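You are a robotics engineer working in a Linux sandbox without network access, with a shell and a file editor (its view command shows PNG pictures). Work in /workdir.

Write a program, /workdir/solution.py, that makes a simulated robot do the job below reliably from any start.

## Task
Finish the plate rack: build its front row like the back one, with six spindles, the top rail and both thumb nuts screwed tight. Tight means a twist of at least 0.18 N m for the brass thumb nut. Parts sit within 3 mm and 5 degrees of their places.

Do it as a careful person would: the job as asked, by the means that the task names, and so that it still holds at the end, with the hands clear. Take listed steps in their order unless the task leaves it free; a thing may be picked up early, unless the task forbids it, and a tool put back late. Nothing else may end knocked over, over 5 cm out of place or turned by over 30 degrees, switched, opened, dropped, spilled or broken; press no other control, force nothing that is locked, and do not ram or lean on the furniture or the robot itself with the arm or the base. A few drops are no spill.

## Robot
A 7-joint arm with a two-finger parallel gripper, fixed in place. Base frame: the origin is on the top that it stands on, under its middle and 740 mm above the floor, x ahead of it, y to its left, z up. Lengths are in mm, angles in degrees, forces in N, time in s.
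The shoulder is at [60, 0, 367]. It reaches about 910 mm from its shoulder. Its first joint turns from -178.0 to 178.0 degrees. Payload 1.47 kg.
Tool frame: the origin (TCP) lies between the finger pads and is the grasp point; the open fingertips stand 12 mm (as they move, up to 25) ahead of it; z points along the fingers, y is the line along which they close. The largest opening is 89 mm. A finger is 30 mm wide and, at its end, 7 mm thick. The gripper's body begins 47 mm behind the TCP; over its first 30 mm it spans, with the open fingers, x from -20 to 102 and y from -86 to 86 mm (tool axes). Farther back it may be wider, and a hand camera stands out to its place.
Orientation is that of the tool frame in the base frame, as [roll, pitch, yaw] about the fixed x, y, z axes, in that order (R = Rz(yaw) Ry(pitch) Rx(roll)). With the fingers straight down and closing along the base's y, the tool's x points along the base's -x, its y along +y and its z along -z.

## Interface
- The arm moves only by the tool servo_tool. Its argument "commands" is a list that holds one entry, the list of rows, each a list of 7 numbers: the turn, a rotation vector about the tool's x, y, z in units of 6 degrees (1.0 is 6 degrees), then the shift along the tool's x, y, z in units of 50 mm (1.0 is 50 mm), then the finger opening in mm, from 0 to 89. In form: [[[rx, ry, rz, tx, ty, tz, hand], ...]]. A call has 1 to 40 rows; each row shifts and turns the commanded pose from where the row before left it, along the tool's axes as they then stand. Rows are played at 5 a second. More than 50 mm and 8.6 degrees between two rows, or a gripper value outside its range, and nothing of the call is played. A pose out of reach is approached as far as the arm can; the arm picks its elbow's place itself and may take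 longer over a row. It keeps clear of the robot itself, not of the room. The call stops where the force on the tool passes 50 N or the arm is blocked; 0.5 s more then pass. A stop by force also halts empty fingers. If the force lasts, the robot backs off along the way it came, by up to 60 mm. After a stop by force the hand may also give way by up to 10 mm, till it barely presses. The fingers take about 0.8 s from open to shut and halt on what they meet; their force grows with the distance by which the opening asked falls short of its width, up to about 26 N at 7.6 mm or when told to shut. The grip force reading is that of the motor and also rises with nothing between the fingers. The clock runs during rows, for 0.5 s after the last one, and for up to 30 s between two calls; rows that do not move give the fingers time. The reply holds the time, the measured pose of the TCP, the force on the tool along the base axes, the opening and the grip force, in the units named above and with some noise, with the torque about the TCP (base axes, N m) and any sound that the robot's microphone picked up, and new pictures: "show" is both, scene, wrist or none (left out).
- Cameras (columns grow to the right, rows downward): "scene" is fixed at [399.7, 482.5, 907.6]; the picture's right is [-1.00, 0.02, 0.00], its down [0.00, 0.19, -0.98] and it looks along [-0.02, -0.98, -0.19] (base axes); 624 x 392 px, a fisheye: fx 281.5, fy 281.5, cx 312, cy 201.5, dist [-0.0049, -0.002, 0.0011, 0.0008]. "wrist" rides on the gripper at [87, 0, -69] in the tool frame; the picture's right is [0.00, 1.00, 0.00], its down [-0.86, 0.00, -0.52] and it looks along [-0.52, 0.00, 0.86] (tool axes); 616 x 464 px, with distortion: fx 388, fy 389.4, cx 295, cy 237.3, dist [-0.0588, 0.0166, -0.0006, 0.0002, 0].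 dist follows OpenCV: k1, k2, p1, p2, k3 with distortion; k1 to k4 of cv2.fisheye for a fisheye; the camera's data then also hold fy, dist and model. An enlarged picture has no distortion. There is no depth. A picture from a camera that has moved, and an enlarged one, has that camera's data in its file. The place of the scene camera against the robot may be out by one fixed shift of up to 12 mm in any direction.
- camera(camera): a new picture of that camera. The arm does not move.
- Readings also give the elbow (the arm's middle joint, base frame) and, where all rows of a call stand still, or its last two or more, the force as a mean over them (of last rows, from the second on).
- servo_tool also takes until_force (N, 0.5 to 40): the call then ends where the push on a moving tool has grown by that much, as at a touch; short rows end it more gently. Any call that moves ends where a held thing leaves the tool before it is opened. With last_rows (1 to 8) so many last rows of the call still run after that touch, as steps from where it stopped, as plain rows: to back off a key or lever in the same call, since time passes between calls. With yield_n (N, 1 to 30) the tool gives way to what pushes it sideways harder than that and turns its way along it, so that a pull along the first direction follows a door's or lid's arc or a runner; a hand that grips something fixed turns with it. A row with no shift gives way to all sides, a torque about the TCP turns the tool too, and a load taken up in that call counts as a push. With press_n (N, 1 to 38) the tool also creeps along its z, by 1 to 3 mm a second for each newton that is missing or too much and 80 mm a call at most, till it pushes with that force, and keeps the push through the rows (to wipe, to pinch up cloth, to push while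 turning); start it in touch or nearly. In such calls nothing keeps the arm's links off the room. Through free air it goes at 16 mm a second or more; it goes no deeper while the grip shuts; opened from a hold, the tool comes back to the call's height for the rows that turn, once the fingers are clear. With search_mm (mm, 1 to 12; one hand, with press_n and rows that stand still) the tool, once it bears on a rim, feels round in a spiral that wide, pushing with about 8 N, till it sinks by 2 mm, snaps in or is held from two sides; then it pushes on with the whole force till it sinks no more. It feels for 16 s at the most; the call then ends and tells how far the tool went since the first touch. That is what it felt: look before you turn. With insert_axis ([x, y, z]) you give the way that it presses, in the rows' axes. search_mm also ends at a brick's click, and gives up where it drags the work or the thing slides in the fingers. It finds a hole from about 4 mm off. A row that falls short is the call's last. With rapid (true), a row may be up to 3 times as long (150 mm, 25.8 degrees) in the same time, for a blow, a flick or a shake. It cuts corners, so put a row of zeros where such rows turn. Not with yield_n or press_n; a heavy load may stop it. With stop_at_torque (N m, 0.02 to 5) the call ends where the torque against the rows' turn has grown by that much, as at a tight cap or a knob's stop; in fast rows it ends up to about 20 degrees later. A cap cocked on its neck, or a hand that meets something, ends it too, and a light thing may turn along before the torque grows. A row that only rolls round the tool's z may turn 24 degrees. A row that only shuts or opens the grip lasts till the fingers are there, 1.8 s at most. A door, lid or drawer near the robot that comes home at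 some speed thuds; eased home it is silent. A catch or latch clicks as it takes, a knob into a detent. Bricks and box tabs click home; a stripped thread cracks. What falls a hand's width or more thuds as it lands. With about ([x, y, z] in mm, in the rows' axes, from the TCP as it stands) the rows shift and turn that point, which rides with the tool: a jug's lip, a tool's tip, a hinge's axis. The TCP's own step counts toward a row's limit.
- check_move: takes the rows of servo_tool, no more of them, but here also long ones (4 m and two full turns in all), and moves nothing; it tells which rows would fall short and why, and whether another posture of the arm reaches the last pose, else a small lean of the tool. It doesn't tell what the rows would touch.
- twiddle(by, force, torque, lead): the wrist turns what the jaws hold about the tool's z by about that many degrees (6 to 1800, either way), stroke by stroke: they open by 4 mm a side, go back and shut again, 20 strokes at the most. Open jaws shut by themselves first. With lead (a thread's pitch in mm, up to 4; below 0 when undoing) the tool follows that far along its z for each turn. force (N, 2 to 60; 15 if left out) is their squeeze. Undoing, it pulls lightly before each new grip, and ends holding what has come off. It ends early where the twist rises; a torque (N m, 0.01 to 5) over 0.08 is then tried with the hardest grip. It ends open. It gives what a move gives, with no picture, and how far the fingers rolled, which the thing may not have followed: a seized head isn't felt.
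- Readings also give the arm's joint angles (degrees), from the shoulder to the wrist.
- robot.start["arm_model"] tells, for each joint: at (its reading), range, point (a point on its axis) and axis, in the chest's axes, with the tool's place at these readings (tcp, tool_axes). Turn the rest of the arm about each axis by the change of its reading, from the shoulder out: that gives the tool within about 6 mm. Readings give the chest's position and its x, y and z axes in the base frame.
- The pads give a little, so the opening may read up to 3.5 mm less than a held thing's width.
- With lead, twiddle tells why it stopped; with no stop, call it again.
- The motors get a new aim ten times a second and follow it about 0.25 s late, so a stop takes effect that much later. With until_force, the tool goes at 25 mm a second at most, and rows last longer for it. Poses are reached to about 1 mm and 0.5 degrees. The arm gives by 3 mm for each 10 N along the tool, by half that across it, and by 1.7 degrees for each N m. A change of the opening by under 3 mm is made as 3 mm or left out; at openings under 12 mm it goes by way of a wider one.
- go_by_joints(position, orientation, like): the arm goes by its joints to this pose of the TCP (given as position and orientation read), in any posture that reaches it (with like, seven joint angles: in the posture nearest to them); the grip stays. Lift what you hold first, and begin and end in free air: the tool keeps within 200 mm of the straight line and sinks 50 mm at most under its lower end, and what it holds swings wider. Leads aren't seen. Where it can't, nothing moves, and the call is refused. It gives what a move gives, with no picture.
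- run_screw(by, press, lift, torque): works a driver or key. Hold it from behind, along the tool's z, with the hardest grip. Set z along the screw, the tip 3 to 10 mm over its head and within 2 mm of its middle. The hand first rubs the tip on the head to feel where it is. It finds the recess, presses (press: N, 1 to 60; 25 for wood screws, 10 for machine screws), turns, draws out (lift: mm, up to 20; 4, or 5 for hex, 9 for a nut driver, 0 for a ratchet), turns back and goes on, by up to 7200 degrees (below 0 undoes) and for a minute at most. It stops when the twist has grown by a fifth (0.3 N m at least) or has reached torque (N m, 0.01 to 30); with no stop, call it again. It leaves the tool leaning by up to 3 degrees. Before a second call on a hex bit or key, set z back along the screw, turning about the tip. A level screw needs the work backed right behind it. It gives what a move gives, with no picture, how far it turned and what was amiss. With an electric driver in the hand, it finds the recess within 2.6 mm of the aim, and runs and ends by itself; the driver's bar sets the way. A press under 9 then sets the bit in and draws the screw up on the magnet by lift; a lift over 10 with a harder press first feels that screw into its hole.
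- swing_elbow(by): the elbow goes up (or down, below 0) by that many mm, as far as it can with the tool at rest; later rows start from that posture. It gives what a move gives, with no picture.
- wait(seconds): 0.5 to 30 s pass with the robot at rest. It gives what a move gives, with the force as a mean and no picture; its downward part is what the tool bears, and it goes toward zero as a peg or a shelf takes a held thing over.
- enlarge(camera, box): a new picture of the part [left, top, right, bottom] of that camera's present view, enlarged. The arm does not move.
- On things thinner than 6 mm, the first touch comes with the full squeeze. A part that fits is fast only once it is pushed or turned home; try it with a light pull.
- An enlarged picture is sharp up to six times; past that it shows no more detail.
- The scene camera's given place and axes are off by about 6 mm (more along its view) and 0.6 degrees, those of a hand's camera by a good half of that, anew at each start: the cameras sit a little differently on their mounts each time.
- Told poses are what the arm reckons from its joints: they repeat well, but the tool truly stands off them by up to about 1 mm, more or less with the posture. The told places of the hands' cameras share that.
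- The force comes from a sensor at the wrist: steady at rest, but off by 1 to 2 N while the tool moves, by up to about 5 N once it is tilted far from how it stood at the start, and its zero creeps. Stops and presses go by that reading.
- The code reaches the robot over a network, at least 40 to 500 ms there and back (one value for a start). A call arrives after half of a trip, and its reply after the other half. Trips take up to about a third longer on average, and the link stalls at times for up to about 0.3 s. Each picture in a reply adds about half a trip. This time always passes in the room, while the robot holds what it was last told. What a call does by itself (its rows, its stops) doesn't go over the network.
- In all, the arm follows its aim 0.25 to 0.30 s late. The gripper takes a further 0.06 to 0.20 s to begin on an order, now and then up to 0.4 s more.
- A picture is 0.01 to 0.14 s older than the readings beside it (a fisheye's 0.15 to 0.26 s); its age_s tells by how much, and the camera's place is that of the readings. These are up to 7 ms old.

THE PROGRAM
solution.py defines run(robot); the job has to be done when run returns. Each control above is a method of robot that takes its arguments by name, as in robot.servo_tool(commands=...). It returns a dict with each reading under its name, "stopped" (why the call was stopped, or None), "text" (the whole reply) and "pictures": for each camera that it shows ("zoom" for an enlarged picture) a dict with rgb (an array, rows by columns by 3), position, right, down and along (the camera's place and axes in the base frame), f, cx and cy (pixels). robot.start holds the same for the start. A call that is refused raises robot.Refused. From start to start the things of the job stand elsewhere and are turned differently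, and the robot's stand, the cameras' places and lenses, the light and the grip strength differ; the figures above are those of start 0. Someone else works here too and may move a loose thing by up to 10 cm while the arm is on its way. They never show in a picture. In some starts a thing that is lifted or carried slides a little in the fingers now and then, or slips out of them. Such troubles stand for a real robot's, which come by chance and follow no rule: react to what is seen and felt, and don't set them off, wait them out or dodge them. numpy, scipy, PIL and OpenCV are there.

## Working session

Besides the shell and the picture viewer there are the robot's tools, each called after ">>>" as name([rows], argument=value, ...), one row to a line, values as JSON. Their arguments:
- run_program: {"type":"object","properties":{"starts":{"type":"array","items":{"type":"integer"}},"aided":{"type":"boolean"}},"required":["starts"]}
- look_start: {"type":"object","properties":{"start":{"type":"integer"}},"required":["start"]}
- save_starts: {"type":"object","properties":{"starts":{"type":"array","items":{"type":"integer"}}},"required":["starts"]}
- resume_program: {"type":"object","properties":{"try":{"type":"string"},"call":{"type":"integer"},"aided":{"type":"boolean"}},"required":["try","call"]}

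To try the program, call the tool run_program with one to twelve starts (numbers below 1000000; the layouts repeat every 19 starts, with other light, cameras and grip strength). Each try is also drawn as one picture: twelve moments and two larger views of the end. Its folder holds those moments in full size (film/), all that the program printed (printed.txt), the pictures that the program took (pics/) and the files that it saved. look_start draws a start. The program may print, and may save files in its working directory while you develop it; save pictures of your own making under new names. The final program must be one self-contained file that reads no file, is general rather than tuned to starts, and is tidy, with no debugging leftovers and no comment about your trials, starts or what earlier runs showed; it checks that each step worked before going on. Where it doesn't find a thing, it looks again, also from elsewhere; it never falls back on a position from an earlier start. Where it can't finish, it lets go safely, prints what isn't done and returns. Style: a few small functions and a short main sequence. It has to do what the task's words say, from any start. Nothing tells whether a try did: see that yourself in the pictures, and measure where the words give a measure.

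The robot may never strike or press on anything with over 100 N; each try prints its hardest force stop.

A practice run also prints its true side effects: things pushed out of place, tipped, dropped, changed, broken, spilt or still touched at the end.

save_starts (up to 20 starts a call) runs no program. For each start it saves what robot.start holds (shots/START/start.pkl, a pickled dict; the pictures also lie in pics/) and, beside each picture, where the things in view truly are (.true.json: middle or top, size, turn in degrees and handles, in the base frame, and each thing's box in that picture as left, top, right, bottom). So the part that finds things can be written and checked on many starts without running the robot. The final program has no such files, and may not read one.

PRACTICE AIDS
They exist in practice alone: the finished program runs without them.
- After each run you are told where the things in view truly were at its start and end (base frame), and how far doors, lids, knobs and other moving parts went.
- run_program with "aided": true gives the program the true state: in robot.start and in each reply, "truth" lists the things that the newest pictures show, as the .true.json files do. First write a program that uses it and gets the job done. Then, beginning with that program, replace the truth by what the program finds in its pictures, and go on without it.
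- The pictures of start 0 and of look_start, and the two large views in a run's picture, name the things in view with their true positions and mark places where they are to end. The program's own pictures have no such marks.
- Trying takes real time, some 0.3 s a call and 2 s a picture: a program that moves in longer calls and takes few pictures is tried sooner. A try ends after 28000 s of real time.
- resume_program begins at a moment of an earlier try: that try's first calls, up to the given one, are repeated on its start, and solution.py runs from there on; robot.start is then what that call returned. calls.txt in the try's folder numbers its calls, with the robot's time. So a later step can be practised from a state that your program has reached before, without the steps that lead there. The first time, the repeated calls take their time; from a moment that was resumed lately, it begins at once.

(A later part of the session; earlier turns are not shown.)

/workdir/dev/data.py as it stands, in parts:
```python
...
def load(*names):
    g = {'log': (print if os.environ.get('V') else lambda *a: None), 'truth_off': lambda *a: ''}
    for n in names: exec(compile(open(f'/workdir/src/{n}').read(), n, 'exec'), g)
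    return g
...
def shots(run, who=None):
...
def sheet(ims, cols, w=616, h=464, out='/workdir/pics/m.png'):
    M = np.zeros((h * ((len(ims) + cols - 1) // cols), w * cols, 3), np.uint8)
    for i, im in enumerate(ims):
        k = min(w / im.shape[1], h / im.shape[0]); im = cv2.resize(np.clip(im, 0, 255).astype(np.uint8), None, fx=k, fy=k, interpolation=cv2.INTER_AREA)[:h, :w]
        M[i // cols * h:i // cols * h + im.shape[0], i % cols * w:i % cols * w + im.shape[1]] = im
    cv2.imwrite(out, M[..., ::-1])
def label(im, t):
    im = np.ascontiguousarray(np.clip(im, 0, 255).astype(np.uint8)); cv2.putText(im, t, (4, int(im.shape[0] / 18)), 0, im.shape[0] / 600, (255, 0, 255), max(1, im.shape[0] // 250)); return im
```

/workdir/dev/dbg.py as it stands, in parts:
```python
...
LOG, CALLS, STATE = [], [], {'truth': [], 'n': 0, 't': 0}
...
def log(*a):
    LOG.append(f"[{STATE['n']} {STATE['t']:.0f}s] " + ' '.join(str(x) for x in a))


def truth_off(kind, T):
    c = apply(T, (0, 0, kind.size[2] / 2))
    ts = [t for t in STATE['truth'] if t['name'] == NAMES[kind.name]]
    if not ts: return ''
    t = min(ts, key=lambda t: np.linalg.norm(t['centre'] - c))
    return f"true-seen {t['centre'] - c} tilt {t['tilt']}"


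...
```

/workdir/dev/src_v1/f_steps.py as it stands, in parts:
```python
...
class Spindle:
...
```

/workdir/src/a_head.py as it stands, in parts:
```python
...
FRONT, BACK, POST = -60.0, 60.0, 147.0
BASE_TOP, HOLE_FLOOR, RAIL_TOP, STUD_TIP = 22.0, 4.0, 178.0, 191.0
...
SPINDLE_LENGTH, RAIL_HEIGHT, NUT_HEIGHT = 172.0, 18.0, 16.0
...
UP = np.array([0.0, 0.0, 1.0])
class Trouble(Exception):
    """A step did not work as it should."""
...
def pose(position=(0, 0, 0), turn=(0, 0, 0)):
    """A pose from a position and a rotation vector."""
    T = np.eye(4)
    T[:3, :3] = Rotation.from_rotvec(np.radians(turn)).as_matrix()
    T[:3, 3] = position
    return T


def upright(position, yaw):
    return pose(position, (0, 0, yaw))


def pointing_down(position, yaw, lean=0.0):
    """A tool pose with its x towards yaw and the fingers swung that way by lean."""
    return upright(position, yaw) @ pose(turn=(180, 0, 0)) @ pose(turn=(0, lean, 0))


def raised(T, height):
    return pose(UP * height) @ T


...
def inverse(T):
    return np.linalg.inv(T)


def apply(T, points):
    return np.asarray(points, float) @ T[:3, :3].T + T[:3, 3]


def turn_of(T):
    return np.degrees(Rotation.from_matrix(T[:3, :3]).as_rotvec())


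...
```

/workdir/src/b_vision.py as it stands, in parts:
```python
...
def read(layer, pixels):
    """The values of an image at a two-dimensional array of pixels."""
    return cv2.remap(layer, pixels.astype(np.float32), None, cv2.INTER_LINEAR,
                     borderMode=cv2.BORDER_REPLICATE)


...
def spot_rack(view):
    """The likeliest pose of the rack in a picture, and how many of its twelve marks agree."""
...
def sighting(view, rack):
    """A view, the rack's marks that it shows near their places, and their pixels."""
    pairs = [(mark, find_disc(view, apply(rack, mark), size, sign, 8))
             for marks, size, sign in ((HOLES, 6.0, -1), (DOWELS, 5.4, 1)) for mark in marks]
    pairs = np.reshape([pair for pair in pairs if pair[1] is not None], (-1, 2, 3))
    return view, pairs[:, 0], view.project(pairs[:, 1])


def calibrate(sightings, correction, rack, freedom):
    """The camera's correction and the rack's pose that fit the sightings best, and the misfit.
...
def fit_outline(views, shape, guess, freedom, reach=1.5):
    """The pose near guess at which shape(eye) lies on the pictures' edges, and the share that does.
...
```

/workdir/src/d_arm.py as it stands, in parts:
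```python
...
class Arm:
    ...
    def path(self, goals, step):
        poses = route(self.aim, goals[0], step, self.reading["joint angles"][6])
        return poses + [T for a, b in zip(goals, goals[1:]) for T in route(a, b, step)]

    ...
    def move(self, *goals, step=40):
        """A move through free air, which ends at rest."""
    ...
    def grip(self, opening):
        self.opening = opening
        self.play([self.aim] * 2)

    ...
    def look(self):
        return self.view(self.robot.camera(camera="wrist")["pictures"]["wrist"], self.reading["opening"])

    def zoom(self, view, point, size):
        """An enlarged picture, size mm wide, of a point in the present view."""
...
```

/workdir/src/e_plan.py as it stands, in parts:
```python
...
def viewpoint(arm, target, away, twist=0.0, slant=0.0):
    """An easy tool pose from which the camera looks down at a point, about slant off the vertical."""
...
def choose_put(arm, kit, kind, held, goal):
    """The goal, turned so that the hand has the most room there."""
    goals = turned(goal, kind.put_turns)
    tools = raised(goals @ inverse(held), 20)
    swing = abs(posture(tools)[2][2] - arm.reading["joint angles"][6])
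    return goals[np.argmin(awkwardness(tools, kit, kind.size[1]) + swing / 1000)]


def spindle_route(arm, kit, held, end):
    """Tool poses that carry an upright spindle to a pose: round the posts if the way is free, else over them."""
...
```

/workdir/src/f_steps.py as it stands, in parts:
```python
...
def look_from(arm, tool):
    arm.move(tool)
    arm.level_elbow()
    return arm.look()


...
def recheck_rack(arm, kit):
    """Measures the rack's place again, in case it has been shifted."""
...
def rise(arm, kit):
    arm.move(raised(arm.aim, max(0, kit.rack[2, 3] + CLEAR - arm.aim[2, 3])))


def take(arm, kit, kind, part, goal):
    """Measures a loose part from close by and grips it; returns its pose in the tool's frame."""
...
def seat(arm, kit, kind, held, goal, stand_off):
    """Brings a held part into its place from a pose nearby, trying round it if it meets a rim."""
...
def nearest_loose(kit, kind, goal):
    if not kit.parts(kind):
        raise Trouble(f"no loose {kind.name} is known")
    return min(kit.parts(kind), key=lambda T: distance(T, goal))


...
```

```bash
cd /workdir && cat src/e_plan.py src/f_steps.py
```

```text
# ---------------------------------------------------------------- what is in the way

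def box(frame, size):
    """The middle and the half size of a box that stands on a frame."""
    return frame @ pose(UP * size[2] / 2), np.array(size) / 2


class Kit:
    """What is known of the kit. Fitted parts are in the rack's frame, all else in the base frame."""

    def __init__(self, rack):
        self.rack, self.board, self.holders, self.loose = rack, rack, [], []
        self.fitted = [(Spindle, pose((x, BACK, HOLE_FLOOR))) for x in ROW]
        self.fitted += [(Rail, pose((0, BACK, RAIL_TOP - RAIL_HEIGHT)))]
        self.fitted += [(Nut, pose((x, BACK, RAIL_TOP))) for x in (-POST, POST)]

    def parts(self, kind):
        return [T for k, T in self.loose if k is kind]

    def forget(self, part):
        self.loose = [(kind, T) for kind, T in self.loose if T is not part]

    def boxes(self):
        rack = [((0, 0, 0), (340, 170, BASE_TOP))]
        rack += [((x, y, 0), size) for x in (-POST, POST) for y in (FRONT, BACK)
                 for size in ((22, 22, RAIL_TOP - RAIL_HEIGHT), (6, 6, STUD_TIP))]
        board = [((0, 0, TABLE - 99), (3000, 3000, 99)), ((0, -35, TABLE), (600, 320, -TABLE))]
        board += [((x, -35, 0), (8, 320, 12)) for x in (-297, 297)]
        board += [((x, -155, 0), (10, 48, RAIL_REST)) for x in (-84, 84)]
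        return ([box(self.rack @ pose(place), size) for place, size in rack]
                + [box(self.board @ pose(place), size) for place, size in board]
                + [box(self.rack @ T, kind.size) for kind, T in self.fitted]
                + [box(T, kind.size) for kind, T in self.loose + [(Holder, T) for T in self.holders]])


def hand_balls(opening):
    """The hand as balls: x, y, z, radius, and the room that each should have."""
    fingers = [(x * (16 - r), side * (opening / 2 + r), z, r, 3) for side in (-1, 1) for x in (-1, -0.3, 0.3, 1)
               for z, r in ((21.7, 3.5), (14, 3.5), (2, 6.5), (-10, 6.5), (-22, 6.5))]
    body = ([(0, side * (opening / 2 + y), z, 14) for side in (-1, 1) for y in (12, 37) for z in (-50, -68, -85)]
            + [(0, y, z, 32) for y in (-22, 22) for z in (-77, -100, -130)]
            + [(x, 0, z, 21) for x in (50, 87) for z in (-78, -92)]
            + [(-42, 0, z, 18) for z in (-95, -120)] + [(0, 0, z, 48) for z in (-170, -210, -247)])
    return np.array(fingers + [(*ball, 20) for ball in body])


def crowding(centres, radii, room, boxes):
    """A cost for each set of balls: 0 with room to spare, 10 where one touches a box."""
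    worst = 0.0
    for middle, half in boxes:
        outside = np.maximum(abs((centres - middle[:3, 3]) @ middle[:3, :3]) - half, 0)
        gaps = np.sqrt(dot(outside, outside))[..., 0] - radii
        worst = np.maximum(worst, np.max(1 - gaps / room, -1))
    return 10 * worst ** 4


# ---------------------------------------------------------------- choosing poses

def posture(tools):
    """The wrist, the elbow and the last three joint angles at tool poses, with the elbow up."""
    fingers = tools[..., :3, 2]
    hub = tools[..., :3, 3] - HAND_LENGTH * fingers
    forearm = ahead = unit((tools[..., :3, 3] - SHOULDER) * (1, 1, 0))
    for _ in range(4):
        wrist = hub - WRIST_OFFSET * unit(forearm - fingers * dot(forearm, fingers))
        reach = wrist - SHOULDER
        out, span = unit(reach * (1, 1, 0)) * np.sign(dot(reach, ahead)), np.sqrt(dot(reach, reach))
        corner = np.arccos(np.clip((FOREARM ** 2 + span ** 2 - UPPER_ARM ** 2) / (2 * FOREARM * span), -1, 1))
        slope = np.arctan2(reach[..., 2:], dot(reach, out)) - corner
        direct, forearm = (out * np.cos(a) + UP * np.sin(a) for a in (slope, slope - np.radians(FOREARM_KINK)))
    hinge = unit(np.cross(forearm, fingers))
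    angles = (angle_about(forearm, np.cross(UP, out), hinge), angle_about(hinge, forearm, fingers),
              angle_about(fingers, hinge, -tools[..., :3, 1]))
    return wrist, wrist - FOREARM * direct, angles


def stretch(tools):
    """The wrist's distance from the shoulder, and how much of that is towards the TCP."""
    reach = posture(tools)[0] - SHOULDER
    return np.linalg.norm(reach, axis=-1), dot(reach, unit((tools[..., :3, 3] - SHOULDER) * (1, 1, 0)))[..., 0]


def within_reach(tool):
    """The pose, shifted towards the robot or away from it as far as the arm's reach asks."""
    for _ in range(5):
        span, ahead = stretch(tool)
        shift = max(np.clip(span, 200, 630) - span, 40 - ahead)
        tool = pose(shift * unit((tool[:3, 3] - SHOULDER) * (1, 1, 0))) @ tool
    return tool


def strain(tools):
    """A cost that grows near the limits of the arm."""
    (span, ahead), (roll, bend, twist) = stretch(tools), posture(tools)[2]
    limits = [(span - 605) / 25, (230 - span) / 45, (50 - ahead) / 25, (35 - bend) / 18, (bend - 145) / 18,
              (abs(roll) - 110) / 30, (abs(twist) - 110) / 30]
    return np.sum(np.maximum(limits, 0) ** 4, 0) + 0.2 * (twist / 100) ** 2


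def awkwardness(tools, kit, opening):
    """The strain, and a cost for an arm that comes near the kit or low down beside the board."""
    wrist, elbow, _ = posture(tools)
    balls = np.vstack([hand_balls(opening), [(0, 0, 0, 50, 20)] * 8])
    centres = in_world(tools, balls[:, :3])
    centres[..., -8:, :] = np.linspace(wrist, elbow, 8, axis=-2)
    local = apply(inverse(kit.board), centres)
    beyond = np.linalg.norm(np.maximum(abs(local[..., :2] - (0, -35)) - (300, 160), 0), axis=-1) + balls[:, 3] / 2
    exposed = np.max(np.minimum(beyond, 200 - local[..., 2] + balls[:, 3]), -1)
    return strain(tools) + crowding(centres, *balls[:, 3:].T, kit.boxes()) + (np.maximum(exposed, 0) / 90) ** 4


def viewpoint(arm, target, away, twist=0.0, slant=0.0):
    """An easy tool pose from which the camera looks down at a point, about slant off the vertical."""
    options = []
    for extra in range(-32, 33, 8):
        tool = pointing_down((0, 0, 0), bearing(target) - twist, CAMERA_TILT + slant + extra)
        camera = tool @ arm.mount
        wanted = pose(target - away * camera[:3, 2] - camera[:3, 3]) @ tool
        tool = within_reach(wanted)
        options.append((strain(tool) + (extra / 24) ** 2 + (distance(tool, wanted) / 60) ** 2, tool))
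    return min(options, key=lambda option: option[0])[1]


def turned(T, turns):
    return np.array([T @ upright((0, 0, 0), turn) for turn in turns])


def overhead(kit, tool):
    """A pose behind the tool, high enough to pass over the kit."""
    return within_reach(backed(tool, min(tool[2, 3] - kit.rack[2, 3] - CLEAR, 0) / tool[2, 2]))


def choose_grasp(arm, kit, kind, part, goal):
    """The reachable grasp with the most room and a clear sight of the part, that also suits its goal."""
    grips = np.array(kind.grips)
    grasps = turned(part, kind.symmetry)[:, None] @ grips
    hovers = raised(grasps, kind.hover)
    later = awkwardness(raised(turned(goal, kind.put_turns)[:, None] @ grips, 20), kit, kind.opening).min(0)
    sight = np.linspace((hovers @ arm.mount)[..., :3, 3], apply(part, (0, 0, kind.size[2])), 16, axis=-2)
    cost = (awkwardness(grasps, kit, kind.opening) + awkwardness(hovers, kit, kind.opening) + later
            + crowding(sight[..., :-2, :], 0, 10, kit.boxes()) / 3 + 3 * (1 + grips[:, 2, 2]) + (grips[:, 0, 3] / 60) ** 2)
    for k in np.argsort(cost.ravel())[:12]:
        grasp, hover = grasps.reshape(-1, 4, 4)[k], hovers.reshape(-1, 4, 4)[k]
        log('option', kind.name, round(cost.ravel()[k], 2), 'r', radius(grasp[:3, 3]).round(), 'lean', np.degrees(np.arcsin(grasp[2, 0])).round(), 'x', apply(inverse(part), grasp[:3, 3])[0].round(), 'span', stretch(grasp)[0].round(), np.round(posture(grasp)[2]))
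        if cost.ravel()[k] < 25 and arm.can_reach([overhead(kit, hover), hover, grasp]):
            return grasp
    raise Trouble(f"the {kind.name} is out of reach")


def choose_put(arm, kit, kind, held, goal):
    """The goal, turned so that the hand has the most room there."""
    goals = turned(goal, kind.put_turns)
    tools = raised(goals @ inverse(held), 20)
    swing = abs(posture(tools)[2][2] - arm.reading["joint angles"][6])
    return goals[np.argmin(awkwardness(tools, kit, kind.size[1]) + swing / 1000)]


def spindle_route(arm, kit, held, end):
    """Tool poses that carry an upright spindle to a pose: round the posts if the way is free, else over them."""
    start = arm.aim
    (x0, y0, _), (x1, y1, _) = (apply(inverse(kit.rack), (T @ held)[:3, 3]) for T in (start, end))
    balls = np.array([(*apply(held, UP * z), 6, 8) for z in np.linspace(6, SPINDLE_LENGTH - 6, 14)])

    def passing(x, y):
        return pose((apply(kit.rack, (x, y, 0)) - (end @ held)[:3, 3]) * (1, 1, 0)) @ end

    for lane in (FRONT - 48, 0):
        goals = [passing(np.clip(x0, -195, 195), lane), passing(x1, lane), end]
        tools = np.array(arm.path(goals, 8))
        if max(crowding(in_world(tools, balls[:, :3]), 6, 8, kit.boxes()) + awkwardness(tools, kit, 12)) < 6:
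            return goals
    rise = [kit.rack[2, 3] + RAIL_TOP + NUT_HEIGHT + 14 - (T @ held)[2, 3] for T in (start, end)]
    log('HIGH ROUTE')
    return [raised(start, rise[0]), within_reach(raised(end, rise[1])), raised(end, rise[1] / 2), end]


# ---------------------------------------------------------------- looking round

def look_from(arm, tool):
    arm.move(tool)
    arm.level_elbow()
    return arm.look()


def survey(arm, centre, away=380):
    """Three views of the surroundings of a point."""
    around = upright(centre, bearing(centre))
    return [look_from(arm, viewpoint(arm, apply(around, (x, y, 0)), away)) for x, y in ((-70, 0), (40, -85), (40, 85))]


def scan_for_rack(arm):
    arm.move(within_reach(raised(arm.aim, max(0, 500 - arm.aim[2, 3]))))
    start = np.clip(bearing(arm.aim[:3, 3]), -40, 40)
    for angle in start + np.array([0, -45, 45, -90, 90, 120, -120, 20, -20]):
        target = polar(480, angle, 60)
        for _ in range(3):
            rack, score = spot_rack(look_from(arm, viewpoint(arm, target, 560)))
            if score >= 10:
                return rack
            if score < 5 or not 200 < radius(rack[:3, 3]) < 800:
                break
            target = np.append(rack[:2, 3], 60)
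    raise Trouble("the rack was not found")


def locate_rack(arm):
    """Finds the rack, and calibrates the camera on it from five sides."""
    rack, sightings = scan_for_rack(arm), []
    for twist, slant in ((-100, 0), (-90, -20), (0, 0), (90, -20), (100, 0)):
        view = look_from(arm, viewpoint(arm, apply(rack, (0, -15, 100)), 340, twist, slant))
        seen, score = spot_rack(view)
        sightings += [sighting(view, seen)] if score >= 5 else []
    if sum(len(marks) >= 6 for _, marks, _ in sightings) < 3:
        raise Trouble("the rack was not seen clearly")
    correction, rack, misfit = calibrate(sightings, arm.correction, rack, 30)
    log('calib', [len(s[1]) for s in sightings], round(misfit, 2), correction[:3, 3], turn_of(correction))
    if misfit > 0.6:
        raise Trouble("the views of the rack disagree")
    arm.correction = correction
    return Kit(rack)


def recheck_rack(arm, kit):
    """Measures the rack's place again, in case it has been shifted."""
    for twist in (0, -60, 60):
        view = look_from(arm, viewpoint(arm, apply(kit.rack, (0, 0, RAIL_TOP)), 300, twist))
        seen, score = spot_rack(view)
        for rack in [kit.rack] + ([seen] if score >= 5 else []):
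            if heading(rack[:3, 0] @ kit.rack[:3, :3]) ** 2 > 90 ** 2:
                rack = rack @ upright((0, 2 * BACK, 0), 180)
            marks = sighting(view, raised(rack, kit.rack[2, 3] - rack[2, 3]))
            if len(marks[1]) >= 6:
                _, rack, misfit = calibrate([marks], arm.correction, kit.rack, 0.001)
                log('recheck', len(marks[1]), round(misfit, 2), (inverse(kit.rack) @ rack)[:3, 3], turn_of(inverse(kit.rack) @ rack))
                if misfit < 0.8:
                    kit.rack = rack
                    return view
    raise Trouble("the rack was not found again")


def is_empty(views, holder):
    return any(find_disc(view, apply(holder, UP * HOLDER_TOP), 7.0, -1, 3) is not None for view in views)


def take_stock(arm, kit):
    """Finds the holders, the spindles in them, the rail and the nuts."""
    holders, loose, all_views = [], [], []
    for side in (-1, 1):
        middle = kit.rack @ pose((side * 220, -40, 0))
        views = survey(arm, apply(middle, UP * 60))
        found = [T for T in find_level(views, middle, Holder) if np.all(abs(apply(inverse(middle), T[:3, 3])[:2]) < (65, 150))]
        holders += found[:3]
        loose += [(Spindle, raised(T, HOLDER_FLOOR)) for T in found[:3] if not is_empty(views, T)]
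        loose += [(Nut, T) for T in find_level(views, middle, Nut)[:1]]
        all_views += views
    loose += [(Rail, T) for T in find_level(all_views, kit.rack @ pose((0, -100, RAIL_REST)), Rail)[:1]]
    log('stock', len(holders), [(k.name[:3], *apply(inverse(kit.rack), T[:3, 3]).round().tolist()) for k, T in loose])
    if len(holders) < 6:
        raise Trouble("the spindles' holders were not found")
    left, right = np.reshape([T[:3, 3] for T in holders], (2, 3, 3)).mean(1)
    kit.board = upright((*(left + right)[:2] / 2, kit.rack[2, 3]), heading(right - left)) @ pose((0, 5, 0))
    kit.holders, kit.loose = holders, loose


# ---------------------------------------------------------------- taking and placing

SHIFTS = [pose(p) for p in grid(*[np.arange(-9, 10, 1.5)] * 2).reshape(-1, 3)]
SLIDES = np.array([pose((x, 0, z), (0, turn, 0)) for x in np.arange(-6, 7, 1.5) for z in np.arange(-3, 22, 1.5)
                   for turn in np.arange(-6, 6.1, 0.5)])


def rise(arm, kit):
    arm.move(raised(arm.aim, max(0, kit.rack[2, 3] + CLEAR - arm.aim[2, 3])))


def take(arm, kit, kind, part, goal):
    """Measures a loose part from close by and grips it; returns its pose in the tool's frame."""
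    kit.forget(part)
    grasp = choose_grasp(arm, kit, kind, part, goal)
    part = part @ upright((0, 0, 0), yaw_of(grasp) - heading(part[:3, 0]))
    hover = raised(grasp, kind.hover)
    arm.opening = kind.opening
    arm.move(overhead(kit, hover))
    arm.level_elbow()
    arm.move(hover)
    seen, support = refit([arm.look()], kind.outline, part, part @ SHIFTS, (3, 3, 0.3, 0.2, 0.2, 1), 2.5)
    log('hover', kind.name, round(support, 2), (inverse(part) @ seen)[:3, 3])
    if support < 0.48:
        raise Trouble(f"the {kind.name} is not where it was")
    grasp = seen @ inverse(part) @ grasp
    arm.place(raised(grasp, kind.hover - 15))
    if arm.feel_down(arm.tool[2, 3] - grasp[2, 3], 8, 5):
        raise Trouble(f"the fingers met something on their way to the {kind.name}")
    arm.grip(0)
    if abs(arm.reading["opening"] - kind.size[1]) > 3.5:
        raise Trouble(f"the fingers missed the {kind.name}")
    held = inverse(arm.tool) @ seen
    return pose((0, -apply(held, (0, 0, kind.size[2]))[1], 0)) @ held


def measure_held(arm, kind, held):
    """A view, and the pose that it shows of the part in the fingers."""
    view, guess = arm.look(), arm.tool @ held
    views = [arm.zoom(view, apply(guess, point), size) for point, size in kind.details] or [view]
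    seen, support = refit(views, kind.outline, guess, arm.tool @ SLIDES @ held, (2, 1, 2, 0.4, 1, 0.2))
    log('held', kind.name, round(support, 2), (inverse(guess) @ seen)[:3, 3], turn_of(inverse(guess) @ seen), truth_off(kind, seen))
    return view, inverse(arm.tool) @ seen if support > 0.45 else held


def lower_into(arm, kind, held, goal):
    """Lowers the held part straight onto its goal; tells whether it went all the way."""
    arm.place(raised(goal, kind.sink + 5) @ inverse(held))
    arm.feel_down(kind.sink + 11, 10 if kind is Rail else 5, 1.3)
    short = (arm.tool @ held)[2, 3] - goal[2, 3]
    log('lowered', kind.name, round(short, 1), arm.reading['ft_force'])
    return short < 3.5


PROBES = [(0, 0), (0, 0), (2, 0), (-2, 0), (0, 2), (0, -2), (4, 0), (-4, 0)]


def seat(arm, kit, kind, held, goal, stand_off):
    """Brings a held part into its place from a pose nearby, trying round it if it meets a rim."""
    for probe in PROBES:
        view, held = measure_held(arm, kind, held)
        hole = find_disc(view, apply(goal, UP * (kind.sink - 0.5)), 6.0, -1, 5) if kind is Spindle else None
        if hole is not None:
            goal = pose((hole - goal[:3, 3]) * (1, 1, 0)) @ goal
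        if lower_into(arm, kind, held, goal @ pose((*probe, 0))):
            return held
        arm.move(raised(arm.aim, 12), goal @ stand_off @ inverse(held), step=12)
    raise Trouble(f"the {kind.name} does not go into its place")


def nearest_loose(kit, kind, goal):
    if not kit.parts(kind):
        raise Trouble(f"no loose {kind.name} is known")
    return min(kit.parts(kind), key=lambda T: distance(T, goal))


def fit_spindle(arm, kit, x):
    place = pose((x, FRONT, HOLE_FLOOR))
    goal = kit.rack @ place
    held = take(arm, kit, Spindle, nearest_loose(kit, Spindle, kit.rack @ pose((np.sign(x) * 500, -200, 0))), goal)
    goal, stand_off = choose_put(arm, kit, Spindle, held, goal), pose((-14, 0, 32))
    arm.move(raised(arm.aim, 34), step=10)
    arm.move(*spindle_route(arm, kit, held, goal @ stand_off @ inverse(held)), step=12)
    seat(arm, kit, Spindle, held, goal, stand_off)
    arm.grip(26)
    kit.fitted.append((Spindle, place))
    rise(arm, kit)


def put_on_top(arm, kit, kind, goal):
    """Takes the rail or a nut up and over the rack and seats it; returns its pose."""
    held = take(arm, kit, kind, nearest_loose(kit, kind, goal), goal)
    goal, stand_off = choose_put(arm, kit, kind, held, goal), pose(UP * (kind.sink + 22))
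    arm.move(raised(arm.aim, kind.hover), step=12)
    arm.move(overhead(kit, arm.aim), goal @ stand_off @ inverse(held), step=25)
    held = seat(arm, kit, kind, held, goal, stand_off)
    arm.grip(kind.opening)
    return arm.tool @ held


def fit_rail(arm, kit):
    recheck_rack(arm, kit)
    place = pose((0, FRONT, RAIL_TOP - RAIL_HEIGHT))
    put_on_top(arm, kit, Rail, kit.rack @ place)
    kit.fitted.append((Rail, place))
    rise(arm, kit)


def screw_down(arm, kit, x):
    tools = turned(pointing_down(apply(kit.rack, (x, FRONT, STUD_TIP - NUT_LEAD_IN + 4 + FINGERTIP + 4)), 0), Nut.symmetry)
    tool = tools[np.argmin(awkwardness(tools, kit, Nut.opening) + (posture(tools)[2][2] / 60) ** 2)]
    arm.move(raised(arm.aim, 30), raised(tool, 26))
    arm.place(raised(tool, -4))
    for _ in range(8):
        arm.reading = arm.robot.twiddle(by=1800, lead=THREAD_PITCH, torque=TIGHT_TORQUE)
        arm.aim = arm.tool
        if arm.reading["stopped"]:
            break
    rise(arm, kit)


def fit_nut(arm, kit, x):
    recheck_rack(arm, kit)
    put_on_top(arm, kit, Nut, kit.rack @ pose((x, FRONT, STUD_TIP - NUT_LEAD_IN)))
    screw_down(arm, kit, x)
    place = pose((x, FRONT, RAIL_TOP))
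    view = look_from(arm, viewpoint(arm, apply(kit.rack @ place, UP * 8), 190, 0, 30))
    seen, support = fit_outline([arm.zoom(view, apply(kit.rack @ place, UP * 10), 70)], Nut.outline, kit.rack @ place, (0.3, 0.3, 4, 0.1, 0.1, 0.1), 3)
    log('nut check', round(support, 2), (inverse(kit.rack @ place) @ seen)[:3, 3])
    kit.fitted.append((Nut, place))


def run(robot):
    arm = Arm(robot)
    kit = locate_rack(arm)
    take_stock(arm, kit)
    for x in ROW[[2, 1, 0, 3, 4, 5]]:
        fit_spindle(arm, kit, x)
    fit_rail(arm, kit)
    for x in (-POST, POST):
        fit_nut(arm, kit, x)
    recheck_rack(arm, kit)
```

```bash
cd /workdir && cat dev/dbg.py dev/resume.py dev/data.py dev/show.py dev/calls.py dev/build.sh; ls runs | tail -30; ls dev
```

```text
# ================================================================ development wrapper
import pickle, traceback
np.set_printoptions(precision=1, suppress=True, linewidth=200)
LOG, CALLS, STATE = [], [], {'truth': [], 'n': 0, 't': 0}
NAMES = {'spindle': 'maple spindle', 'top rail': 'walnut top rail', 'thumb nut': 'brass thumb nut'}


def log(*a):
    LOG.append(f"[{STATE['n']} {STATE['t']:.0f}s] " + ' '.join(str(x) for x in a))


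def truth_off(kind, T):
    c = apply(T, (0, 0, kind.size[2] / 2))
    ts = [t for t in STATE['truth'] if t['name'] == NAMES[kind.name]]
    if not ts: return ''
    t = min(ts, key=lambda t: np.linalg.norm(t['centre'] - c))
    return f"true-seen {t['centre'] - c} tilt {t['tilt']}"


def snapshot():
    def plain(v):
        if isinstance(v, type): return '@' + v.__name__
        if isinstance(v, (list, tuple)): return type(v)(plain(x) for x in v)
        if isinstance(v, dict): return {plain(a): plain(b) for a, b in v.items()}
        return v
    return plain(vars(STATE['kit'])) if 'kit' in STATE else None


def restore(robot, blob):
    import base64
    def live(v):
        if isinstance(v, str) and v[:1] == '@': return globals()[v[1:]]
        if isinstance(v, (list, tuple)): return type(v)(live(x) for x in v)
        if isinstance(v, dict): return {live(a): live(b) for a, b in v.items()}
        return v
    state, correction = pickle.loads(base64.b64decode(blob))
    arm = Arm(robot); arm.correction = correction
    arm.opening = 0 if arm.reading['finger_force'] > 8 else arm.reading['opening']
    kit = Kit(state['rack']); vars(kit).update(live(state))
    return arm, kit


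class Spy:
    def __init__(s, robot):
        s.robot, s.start, s.Refused = robot, robot.start, robot.Refused
        if 'wrist' not in s.start.get('pictures', {}):
            s.start = dict(robot.wait(seconds=0.5), pictures=robot.camera(camera='wrist')['pictures'])
        s.note('start', {}, s.start)

    def note(s, name, k, r):
        if r.get('truth'):
            STATE['truth'] = r['truth']
        STATE['t'] = r.get('time_s', STATE['t'])
        import sys
        f, who = sys._getframe(2), []
        while f and f.f_code.co_name != 'run':
            who.append(f.f_code.co_name); f = f.f_back
        CALLS.append(dict(n=STATE['n'], name=name, who=who, args={a: b for a, b in k.items() if a != 'commands'},
                          r={a: b for a, b in r.items() if a != 'pictures'}, kit=snapshot(),
                          pics={c: {a: b for a, b in p.items() if a != 'rgb'} for c, p in r.get('pictures', {}).items()}))
        odd = {a: str(b)[:150] for a, b in r.items() if a == 'heard' or ('out of reach' in a and name != 'swing_elbow') or 'fall short' in a or 'rolled' in a or 'went since' in a}
        if odd or (r.get('stopped') and ('until_force' not in k or 'left' in r['stopped'])) or name == 'twiddle':
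            log('  !', name, who[:3], (r.get('stopped') or '')[:90], odd, r.get('position'), r.get('opening'), r.get('joint angles') if 'reach' in str(odd) else '')

    def __getattr__(s, name):
        def call(**k):
            r = getattr(s.robot, name)(**k)
            STATE['n'] += 1
            s.note(name, k, r)
            return r
        return call


_run, _Arm, _Kit = run, Arm, Kit


class Arm(_Arm):
    def __init__(s, robot):
        super().__init__(robot); STATE['arm'] = s


class Kit(_Kit):
    def __init__(s, rack):
        super().__init__(rack); STATE['kit'] = s


def odd_things():
    R = inverse(STATE['kit'].rack)
    return [(t['name'].split()[-1], apply(R, t['centre']).round().tolist(), round(wrapped(t['yaw'] + heading(R[:3, 0]))), t['tilt']) for t in STATE['truth'] if t['name'] in NAMES.values()
            and (t['tilt'] > 2 or 'spindle' not in t['name'] or min(abs(abs(apply(R, t['centre'])[0]) - 240), abs(apply(R, t['centre'])[1] + 60)) > 8)]


def drop_survey(arm, centre): return survey(arm, centre)


def run(robot):
    spy = Spy(robot)
    try:
        _run(spy)
    except Exception as e:
        log('EXC', traceback.format_exc()[-500:])
        print(LOG[-1].strip().split('\n')[-1][:150])
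        if 'left the tool' in str(e):
            arm, kit = STATE['arm'], STATE['kit']
            log('at', apply(inverse(kit.rack), arm.tool[:3, 3]), odd_things())
            here = arm.tool[:3, 3]
            arm.opening = 89
            for _ in range(2):
                arm.reading = spy.wait(seconds=1); arm.look(); log('then', odd_things())
            rise(arm, kit)
            drop_survey(arm, np.append(here[:2], kit.rack[2, 3] + 50)); log('AFTER', odd_things())
    open('log.txt', 'w').write('\n'.join(LOG) + '\n')
    pickle.dump(dict(calls=CALLS, correction=STATE['arm'].correction, mount=STATE['arm'].mount, extra=STATE.get('extra')), open('calls.pkl', 'wb'))
    print('end', STATE['n'], STATE['t'])
"""usage: resume.py run call 'statements' -> builds a solution.py that goes on from that call"""
import sys,pickle,base64,subprocess,glob
run=glob.glob('/workdir/runs/'+sys.argv[1])[0]; D=pickle.load(open(run+'/calls.pkl','rb')); n=int(sys.argv[2])
c=[c for c in D['calls'] if c['n']==n][0]
blob=base64.b64encode(pickle.dumps((c.get('kit') or D['kit'],D['correction']))).decode()
body=''.join('    '+l+'\n' for l in sys.argv[3].split('\n'))
open('/workdir/dev/_resume.py','w').write(f'\n\ndef run(robot):\n    arm, kit = restore(robot, "{blob}")\n{body}')
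subprocess.run(['/workdir/dev/build.sh',*sys.argv[4:],'dev/_resume.py']); print(run,c['who'],c['name'])
import pickle, glob, sys, os, time, numpy as np, cv2
np.set_printoptions(precision=2, suppress=True, linewidth=190)
def load(*names):
    g = {'log': (print if os.environ.get('V') else lambda *a: None), 'truth_off': lambda *a: ''}
    for n in names: exec(compile(open(f'/workdir/src/{n}').read(), n, 'exec'), g)
    return g
SRC = sorted(os.path.basename(f) for f in glob.glob('/workdir/src/*.py'))
G = load(*SRC); globals().update({k: v for k, v in G.items() if not k.startswith('__')})
class Shot: pass
def shots(run, who=None):
    D = pickle.load(open(f'{run}/calls.pkl', 'rb')); last = None; truth = []; out = []
    names = sorted((f for f in glob.glob(f'{run}/pics/*.png') if 'scene' not in f), key=lambda f: int(os.path.basename(f).split('_')[0]))
    ns = [c['n'] for c in D['calls'] if c['name'] != 'start' and set(c['pics']) - {'scene'}]
    files = dict(zip(ns[::-1], names[::-1]))
    for c in D['calls']:
        if 'position' in c['r']: last = c['r']
        if c['r'].get('truth'): truth = c['r']['truth']
        for cam, p in c['pics'].items():
            if cam == 'scene' or c['name'] == 'start' or (who and not any(w in c['who'] for w in who)): continue
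            s = Shot(); s.n, s.who, s.cam, s.r, s.truth, s.run = c['n'], c['who'], cam, last, truth, run
            s.file = files[c['n']]
            s.tool = pose(last['position']); s.tool[:3, :3] = Rotation.from_euler('xyz', last['orientation'], degrees=True).as_matrix()
            told = camera_pose(p); told[:3, 3] = (s.tool @ D['mount'])[:3, 3]
            s.load = lambda p=p, s=s, told=told: View(dict(p, rgb=cv2.imread(s.file)[..., ::-1]), told, D['correction'], s.r['opening'] if s.cam == 'wrist' else np.inf)
            out.append(s)
    return out
def true(s, name):
    return [t for t in s.truth if t['name'] == {'s': 'maple spindle', 'r': 'walnut top rail', 'n': 'brass thumb nut', 'k': 'plate rack'}[name]]
def foot(t): return upright((*t['centre'][:2], t['foot_top_z'][0]), t['yaw'])
def draw(view, T, outline, im=None, k=1, col=(0, 255, 0)):
    if im is None: im = cv2.resize(np.clip(view.rgb, 0, 255).astype(np.uint8), None, fx=k, fy=k, interpolation=cv2.INTER_CUBIC)
    if T is not None:
        for p in (view.project(apply(T, outline[0])) + .5) * k - .5: cv2.circle(im, tuple(int(v * 16) for v in np.clip(p, -9999, 9999)), 16, col, -1, cv2.LINE_AA, 4)
    return im
def sheet(ims, cols, w=616, h=464, out='/workdir/pics/m.png'):
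    M = np.zeros((h * ((len(ims) + cols - 1) // cols), w * cols, 3), np.uint8)
    for i, im in enumerate(ims):
        k = min(w / im.shape[1], h / im.shape[0]); im = cv2.resize(np.clip(im, 0, 255).astype(np.uint8), None, fx=k, fy=k, interpolation=cv2.INTER_AREA)[:h, :w]
        M[i // cols * h:i // cols * h + im.shape[0], i % cols * w:i % cols * w + im.shape[1]] = im
    cv2.imwrite(out, M[..., ::-1])
def label(im, t):
    im = np.ascontiguousarray(np.clip(im, 0, 255).astype(np.uint8)); cv2.putText(im, t, (4, int(im.shape[0] / 18)), 0, im.shape[0] / 600, (255, 0, 255), max(1, im.shape[0] // 250)); return im
import sys; sys.path.insert(0,'dev')
from data import *
ims=[]
for a in sys.argv[1:]:
    run,ns=a.split(':'); S={s.n:s for s in shots(glob.glob('runs/'+run)[0])}
    ims+=[label(S[k].load().rgb,f"{run} {k}") for n in ns.split(",") for k in [min(S,key=lambda k:abs(k-int(n)))]]
sheet(ims,4,w=460,h=345)
import pickle,sys
D=pickle.load(open(sys.argv[1]+'/calls.pkl','rb'))
for c in D['calls']:
    if int(sys.argv[2])<=c['n']<=int(sys.argv[3]):
        r=c['r']; print(c['n'],c['name'],c['who'][:3],r.get('time_s'),r.get('position'),r.get('orientation'),r.get('ft_force'),r.get('opening'),(r.get('stopped') or '')[:50],r.get('heard',''),[(t['centre'],t['tilt']) for t in r.get('truth',[]) if t['tilt']])
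#!/bin/sh
cd /workdir; cat src/*.py "$@" dev/dbg.py > solution.py; python -m py_compile solution.py && wc -l solution.py
011_start6
012_start6
013_start8
014_start6
015_start0
015_start11
015_start13
015_start17
015_start18
015_start4
015_start8
015_start9
016_start0
016_start1
016_start18
016_start2
016_start3
016_start9
017_start12
017_start16
017_start5
017_start7
018_start19
018_start20
018_start21
018_start27
018_start34
018_start37
019_start27
020_start27
aided.py
base.py
build.sh
c_old.py
calls.py
cam.py
data.py
dbg.py
ends.py
exp_drop.py
exp_probe.py
mont.py
moved.py
old.py
resume.py
show.py
src_v1
t1.py
t10.py
t11.py
t12.py
t13.py
t14.py
t15.py
t16.py
t17.py
t18.py
t2.py
t3.py
t4.py
t5.py
t6.py
t7.py
t8.py
t9.py
vis.py
```

```bash
cd /workdir && cat runs/018_start20/log.txt | cut -c1-220 | tail -40; rm -f pics/m.png; python - <<'E'
import sys; sys.path.insert(0,'dev')
from data import *
S=shots(glob.glob('runs/018*start20')[0])
print([(s.n,s.cam,s.who[1] if len(s.who)>1 else s.who) for s in S])
S=[s for s in S if 'measure_held' in s.who or 'take' in s.who][:12]
sheet([label(s.load().rgb,f"{s.n}") for s in S],4,w=460,h=345)
E
```

```text
[33 60s] level Holder [(0.75, 0.65), (0.75, 0.63), (0.59, 0.63), (0.25, 0.52), (0.47, 0.48)]
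[33 60s] level Nut [(0.92, 0.73)]
[33 60s] level Rail [(0.83, 0.18), (0.33, 0.16), (0.3, 0.16), (0.46, 0.11), (0.46, 0.11)]
[33 60s] stock 6 [('spi', -240.0, 63.0, 4.0), ('spi', -240.0, -75.0, 3.0), ('spi', -239.0, -5.0, 3.0), ('thu', -240.0, -151.0, 1.0), ('spi', 240.0, -5.0, 3.0), ('spi', 240.0, -74.0, 2.0), ('spi', 239.0, 65.0, 1.0), ('thu
[33 60s] option spindle 0.01 r 598.0 lean 0.0 x 0.0 span 549.0 [-0. 66.  0.]
[38 70s] hover spindle 0.66 [ 1.6 -0.5 -0.1]
[47 87s] held spindle 0.57 [ 1.5 -0.5 -0.5] [-0.1 -2.  -0. ] true-seen [ 1.1  0.9 -2.1] tilt 1
[50 97s] lowered spindle 2.2 [0.0, 0.4, 0.9]
[52 101s] option spindle 0.02 r 531.0 lean -0.0 x 0.0 span 486.0 [-0. 60. -1.]
[57 107s] hover spindle 0.67 [ 1.2 -0.9 -0. ]
[66 124s] held spindle 0.41 [20.6 -0.5  1.2] [-0.2 -6.3 -0. ] true-seen [ 13.8   3.1 -31.6] tilt 18
[69 131s] lowered spindle 24.3 [-0.4, 0.0, 0.5]
[73 133s] held spindle 0.5 [ 0.7 -0.8 -0.5] [-0.2 -0.5  0. ] true-seen [ 23.   11.4 -29.5] tilt 19
[76 140s] lowered spindle 23.8 [-0.3, -0.7, 1.0]
[80 142s] held spindle 0.49 [ 0.5 -0.7 -0.9] [-0.1 -0.3  0. ] true-seen [ 23.2  12.3 -28.4] tilt 19
[82 148s] lowered spindle 21.5 [-0.5, -0.7, 0.8]
[86 150s] held spindle 0.54 [12.5 -0.2  3.1] [ 0.  -6.3 -0. ] true-seen [ 20.3  11.1 -31.3] tilt 19
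[91 160s] lowered spindle 19.1 [0.1, -0.4, -0.1]
[95 162s] held spindle 0.54 [22.2  0.6 -0.4] [ 0.3 -6.6 -0. ] true-seen [ 10.    6.1 -22.7] tilt 18
[100 173s] lowered spindle 15.5 [0.2, -0.4, 0.3]
[104 175s] held spindle 0.49 [0.9 1.  0.2] [ 0.4 -0.5  0. ] true-seen [ 17.9   9.7 -20.6] tilt 21
[107 183s] lowered spindle 13.4 [0.3, -0.7, 1.2]
[111 185s] held spindle 0.49 [1.2 0.4 1.2] [ 0.2 -0.5  0. ] true-seen [ 17.5   9.5 -21.6] tilt 21
[114 193s] lowered spindle 14.6 [0.5, -0.6, 0.5]
[118 195s] held spindle 0.47 [ 0.4  0.1 -0.1] [ 0.1 -0.4  0. ] true-seen [ 18.6  11.  -21.8] tilt 21
[123 206s] lowered spindle 14.5 [0.4, -0.5, 0.5]
[124 208s] EXC t recent call last):
  File "solution.py", line 1086, in run
    _run(spy)
    ~~~~^^^^^
  File "solution.py", line 1006, in run
    fit_spindle(arm, kit, x)
    ~~~~~~~~~~~^^^^^^^^^^^^^
  File "solution.py", line 952, in fit_spindle
    seat(arm, kit, Spindle, held, goal, stand_off)
    ~~~~^^^^^^^^^^^^^^^^^^^^^^^^^^^^^^^^^^^^^^^^^^
  File "solution.py", line 936, in seat
    raise Trouble(f"the {kind.name} does not go into its place")
<run_path>.Trouble: the spindle does not go into its place

[(3, 'wrist', 'look_from'), (5, 'wrist', 'look_from'), (7, 'wrist', 'look_from'), (9, 'wrist', 'look_from'), (11, 'wrist', 'look_from'), (13, 'wrist', 'look_from'), (15, 'wrist', 'look_from'), (17, 'wrist', 'look_from'), (19, 'wrist', 'look_from'), (21, 'wrist', 'look_from'), (24, 'wrist', 'look_from'), (27, 'wrist', 'look_from'), (29, 'wrist', 'look_from'), (31, 'wrist', 'look_from'), (33, 'wrist', 'look_from'), (38, 'wrist', 'take'), (45, 'wrist', 'measure_held'), (46, 'zoom', 'measure_held'), (47, 'zoom', 'measure_held'), (57, 'wrist', 'take'), (64, 'wrist', 'measure_held'), (65, 'zoom', 'measure_held'), (66, 'zoom', 'measure_held'),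 (71, 'wrist', 'measure_held'), (72, 'zoom', 'measure_held'), (73, 'zoom', 'measure_held'), (78, 'wrist', 'measure_held'), (79, 'zoom', 'measure_held'), (80, 'zoom', 'measure_held'), (84, 'wrist', 'measure_held'), (85, 'zoom', 'measure_held'), (86, 'zoom', 'measure_held'), (93, 'wrist', 'measure_held'), (94, 'zoom', 'measure_held'), (95, 'zoom', 'measure_held'), (102, 'wrist', 'measure_held'), (103, 'zoom', 'measure_held'), (104, 'zoom', 'measure_held'), (109, 'wrist', 'measure_held'), (110, 'zoom', 'measure_held'), (111, 'zoom', 'measure_held'), (116, 'wrist', 'measure_held'), (117, 'zoom', 'measure_held'), (118, 'zoom', 'measure_held')]
```

View /workdir/pics/m.png

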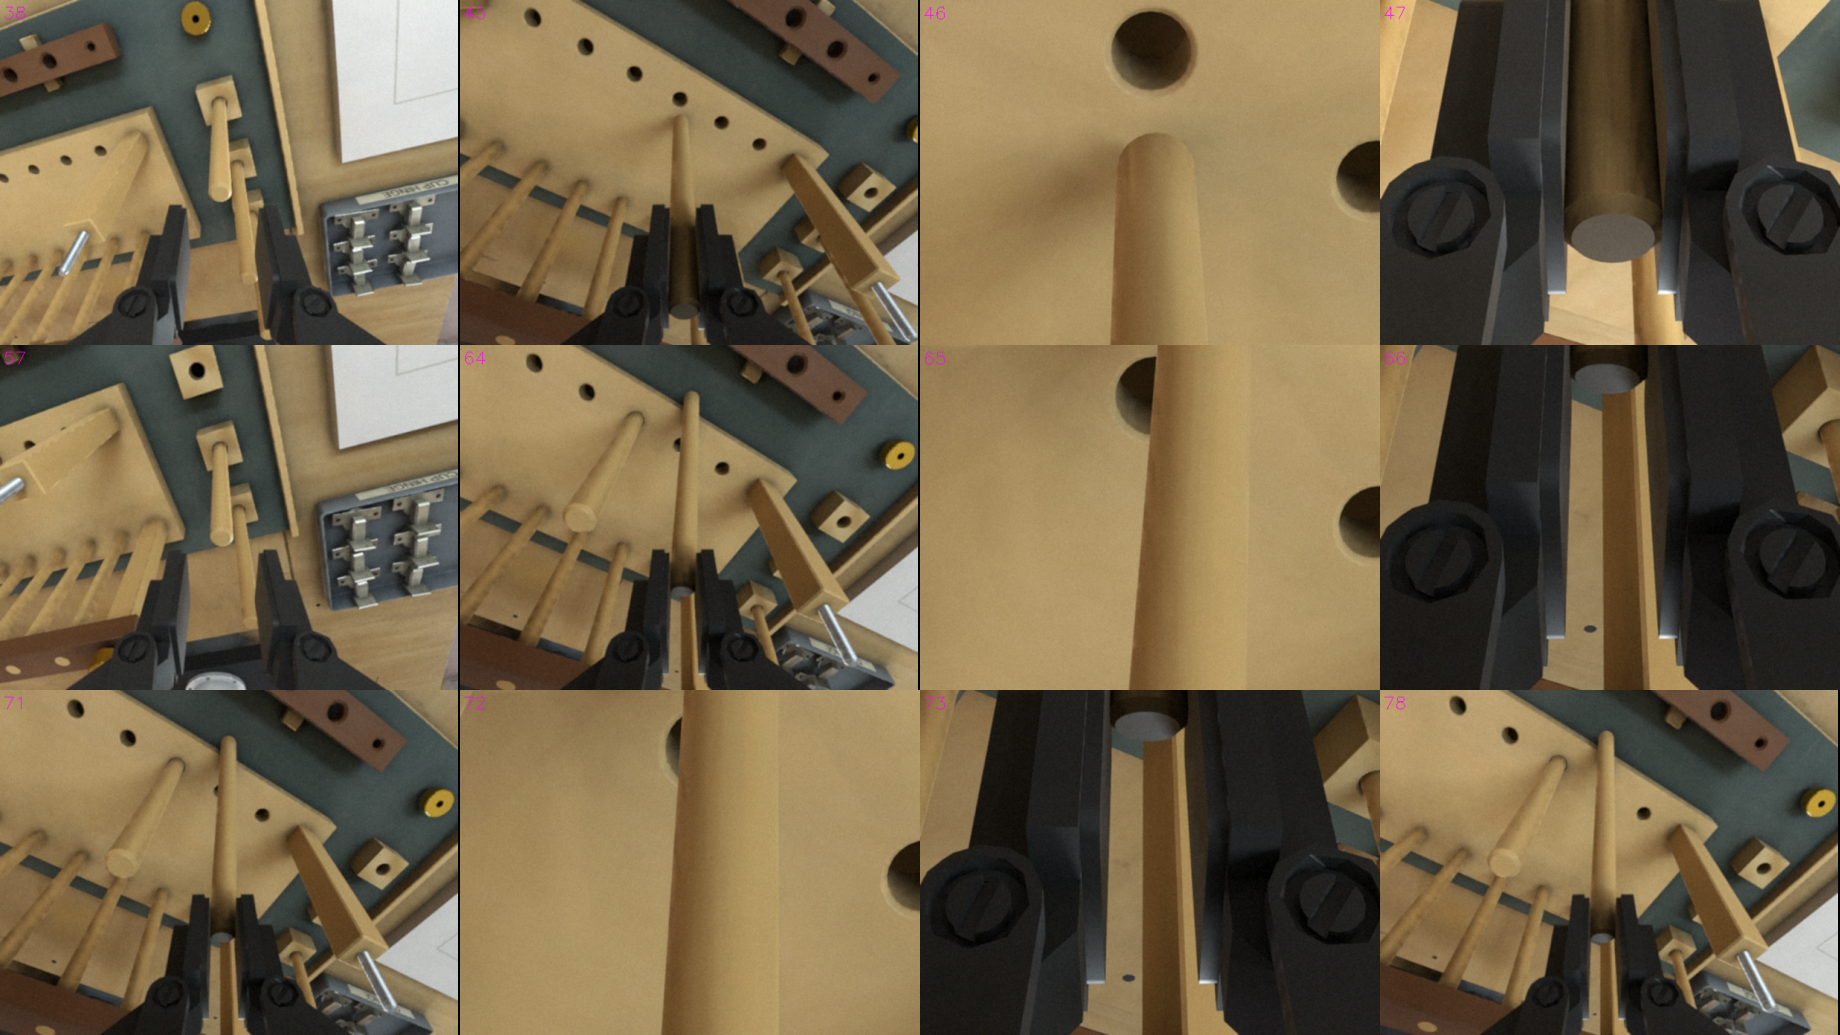

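```bash
cd /workdir && cp -r src dev/src_v2 && python - <<'E'
import re
p='src/f_steps.py'; s=open(p).read()
old=s[s.index('def recheck_rack'):s.index('def is_empty')]
new='''def recheck_rack(arm, kit):
    """Measures the rack's place again, in case it has been shifted."""
    arm.opening = 89
    for twist in (0, -60, 60):
        view = look_from(arm, viewpoint(arm, apply(kit.rack, (0, 20, RAIL_TOP)), 300, twist))
        seen, score = spot_rack(view)
        for rack in [kit.rack] + ([seen] if score >= 5 else []):
            if rack[:3, 0] @ kit.rack[:3, 0] < 0:
                rack = rack @ upright((0, 2 * BACK, 0), 180)
            marks = sighting(view, raised(rack, kit.rack[2, 3] - rack[2, 3]))
            log('recheck marks', len(marks[1]))
            if len(marks[1]) >= 5:
                _, rack, misfit = calibrate([marks], arm.correction, kit.rack, 0.001)
                log('recheck', len(marks[1]), round(misfit, 2), (inverse(kit.rack) @ rack)[:3, 3], turn_of(inverse(kit.rack) @ rack))
                if misfit < 0.8:
                    kit.rack = rack
                    return view
    raise Trouble("the rack was not found again")


'''
s=s.replace(old,new); open(p,'w').write(s)
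p='src/e_plan.py'; s=open(p).read()
s=s.replace("for lane in (FRONT - 48, 0):","for lane in (0, FRONT - 48):")
open(p,'w').write(s)
E
cat > dev/exp_held.py <<'E'


RNG = np.random.default_rng(5)


def true_spindle(near):
    t = min((t for t in STATE['truth'] if t['name'] == 'maple spindle'), key=lambda t: np.linalg.norm(t['centre'] - apply(near, UP * 86)))
    return t


def measure_held(arm, kind, held):
    view, guess = arm.look(), arm.tool @ held
    views = [arm.zoom(view, apply(guess, point), size) for point, size in kind.details] or [view]
    seen, support = fit_outline(views, kind.outline, guess, (2, 1, 2, 0.4, 1, 0.2), 2.0)
    log('held', kind.name, round(support, 2), (inverse(guess) @ seen)[:3, 3], turn_of(inverse(guess) @ seen), truth_off(kind, seen))
    return view, inverse(arm.tool) @ seen if support > 0.45 else held


def fit_spindle(arm, kit, x):
    place = pose((x, FRONT, HOLE_FLOOR))
    goal = kit.rack @ place
    rng = np.random.default_rng(int(abs(kit.rack[0, 3] * 100 + x)))
    depth, lean, dx = (20, 0, -3) if rng.random() < 0.3 else (rng.uniform(-12, 20), rng.uniform(-22, 22), rng.uniform(-7, 5))
    Spindle.grips = [pointing_down((dx, 0, SPINDLE_LENGTH - max(depth, 0)), 0, lean) @ pose((0, 0, min(depth, 0)))]
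    held = take(arm, kit, Spindle, nearest_loose(kit, Spindle, kit.rack @ pose((np.sign(x) * 500, -10, 0))), goal)
    log('GRIP', depth, lean, dx)
    goal, stand_off = choose_put(arm, kit, Spindle, held, goal), pose((0, 14, 32))
    arm.move(raised(arm.aim, 34), step=10)
    poses = arm.path(spindle_route(arm, kit, held, goal @ stand_off @ inverse(held)), 12)
    for T in [arm.aim] + poses[::-6][::-1]:
        arm.move(*[P for P in poses[:[id(Q) for Q in poses].index(id(T)) + 1][-6:]], step=12) if any(T is P for P in poses) else None
        arm.look()
        STATE.setdefault('extra', {})[STATE['n']] = held
        log('carry', apply(inverse(kit.rack), (arm.tool @ held)[:3, 3]).round(), truth_off(Spindle, arm.tool @ held))
    seat(arm, kit, Spindle, held, goal, stand_off)
    arm.grip(26)
    kit.fitted.append((Spindle, place))
    rise(arm, kit)
E
dev/build.sh dev/exp_held.py
```

```text
1183 solution.py
```

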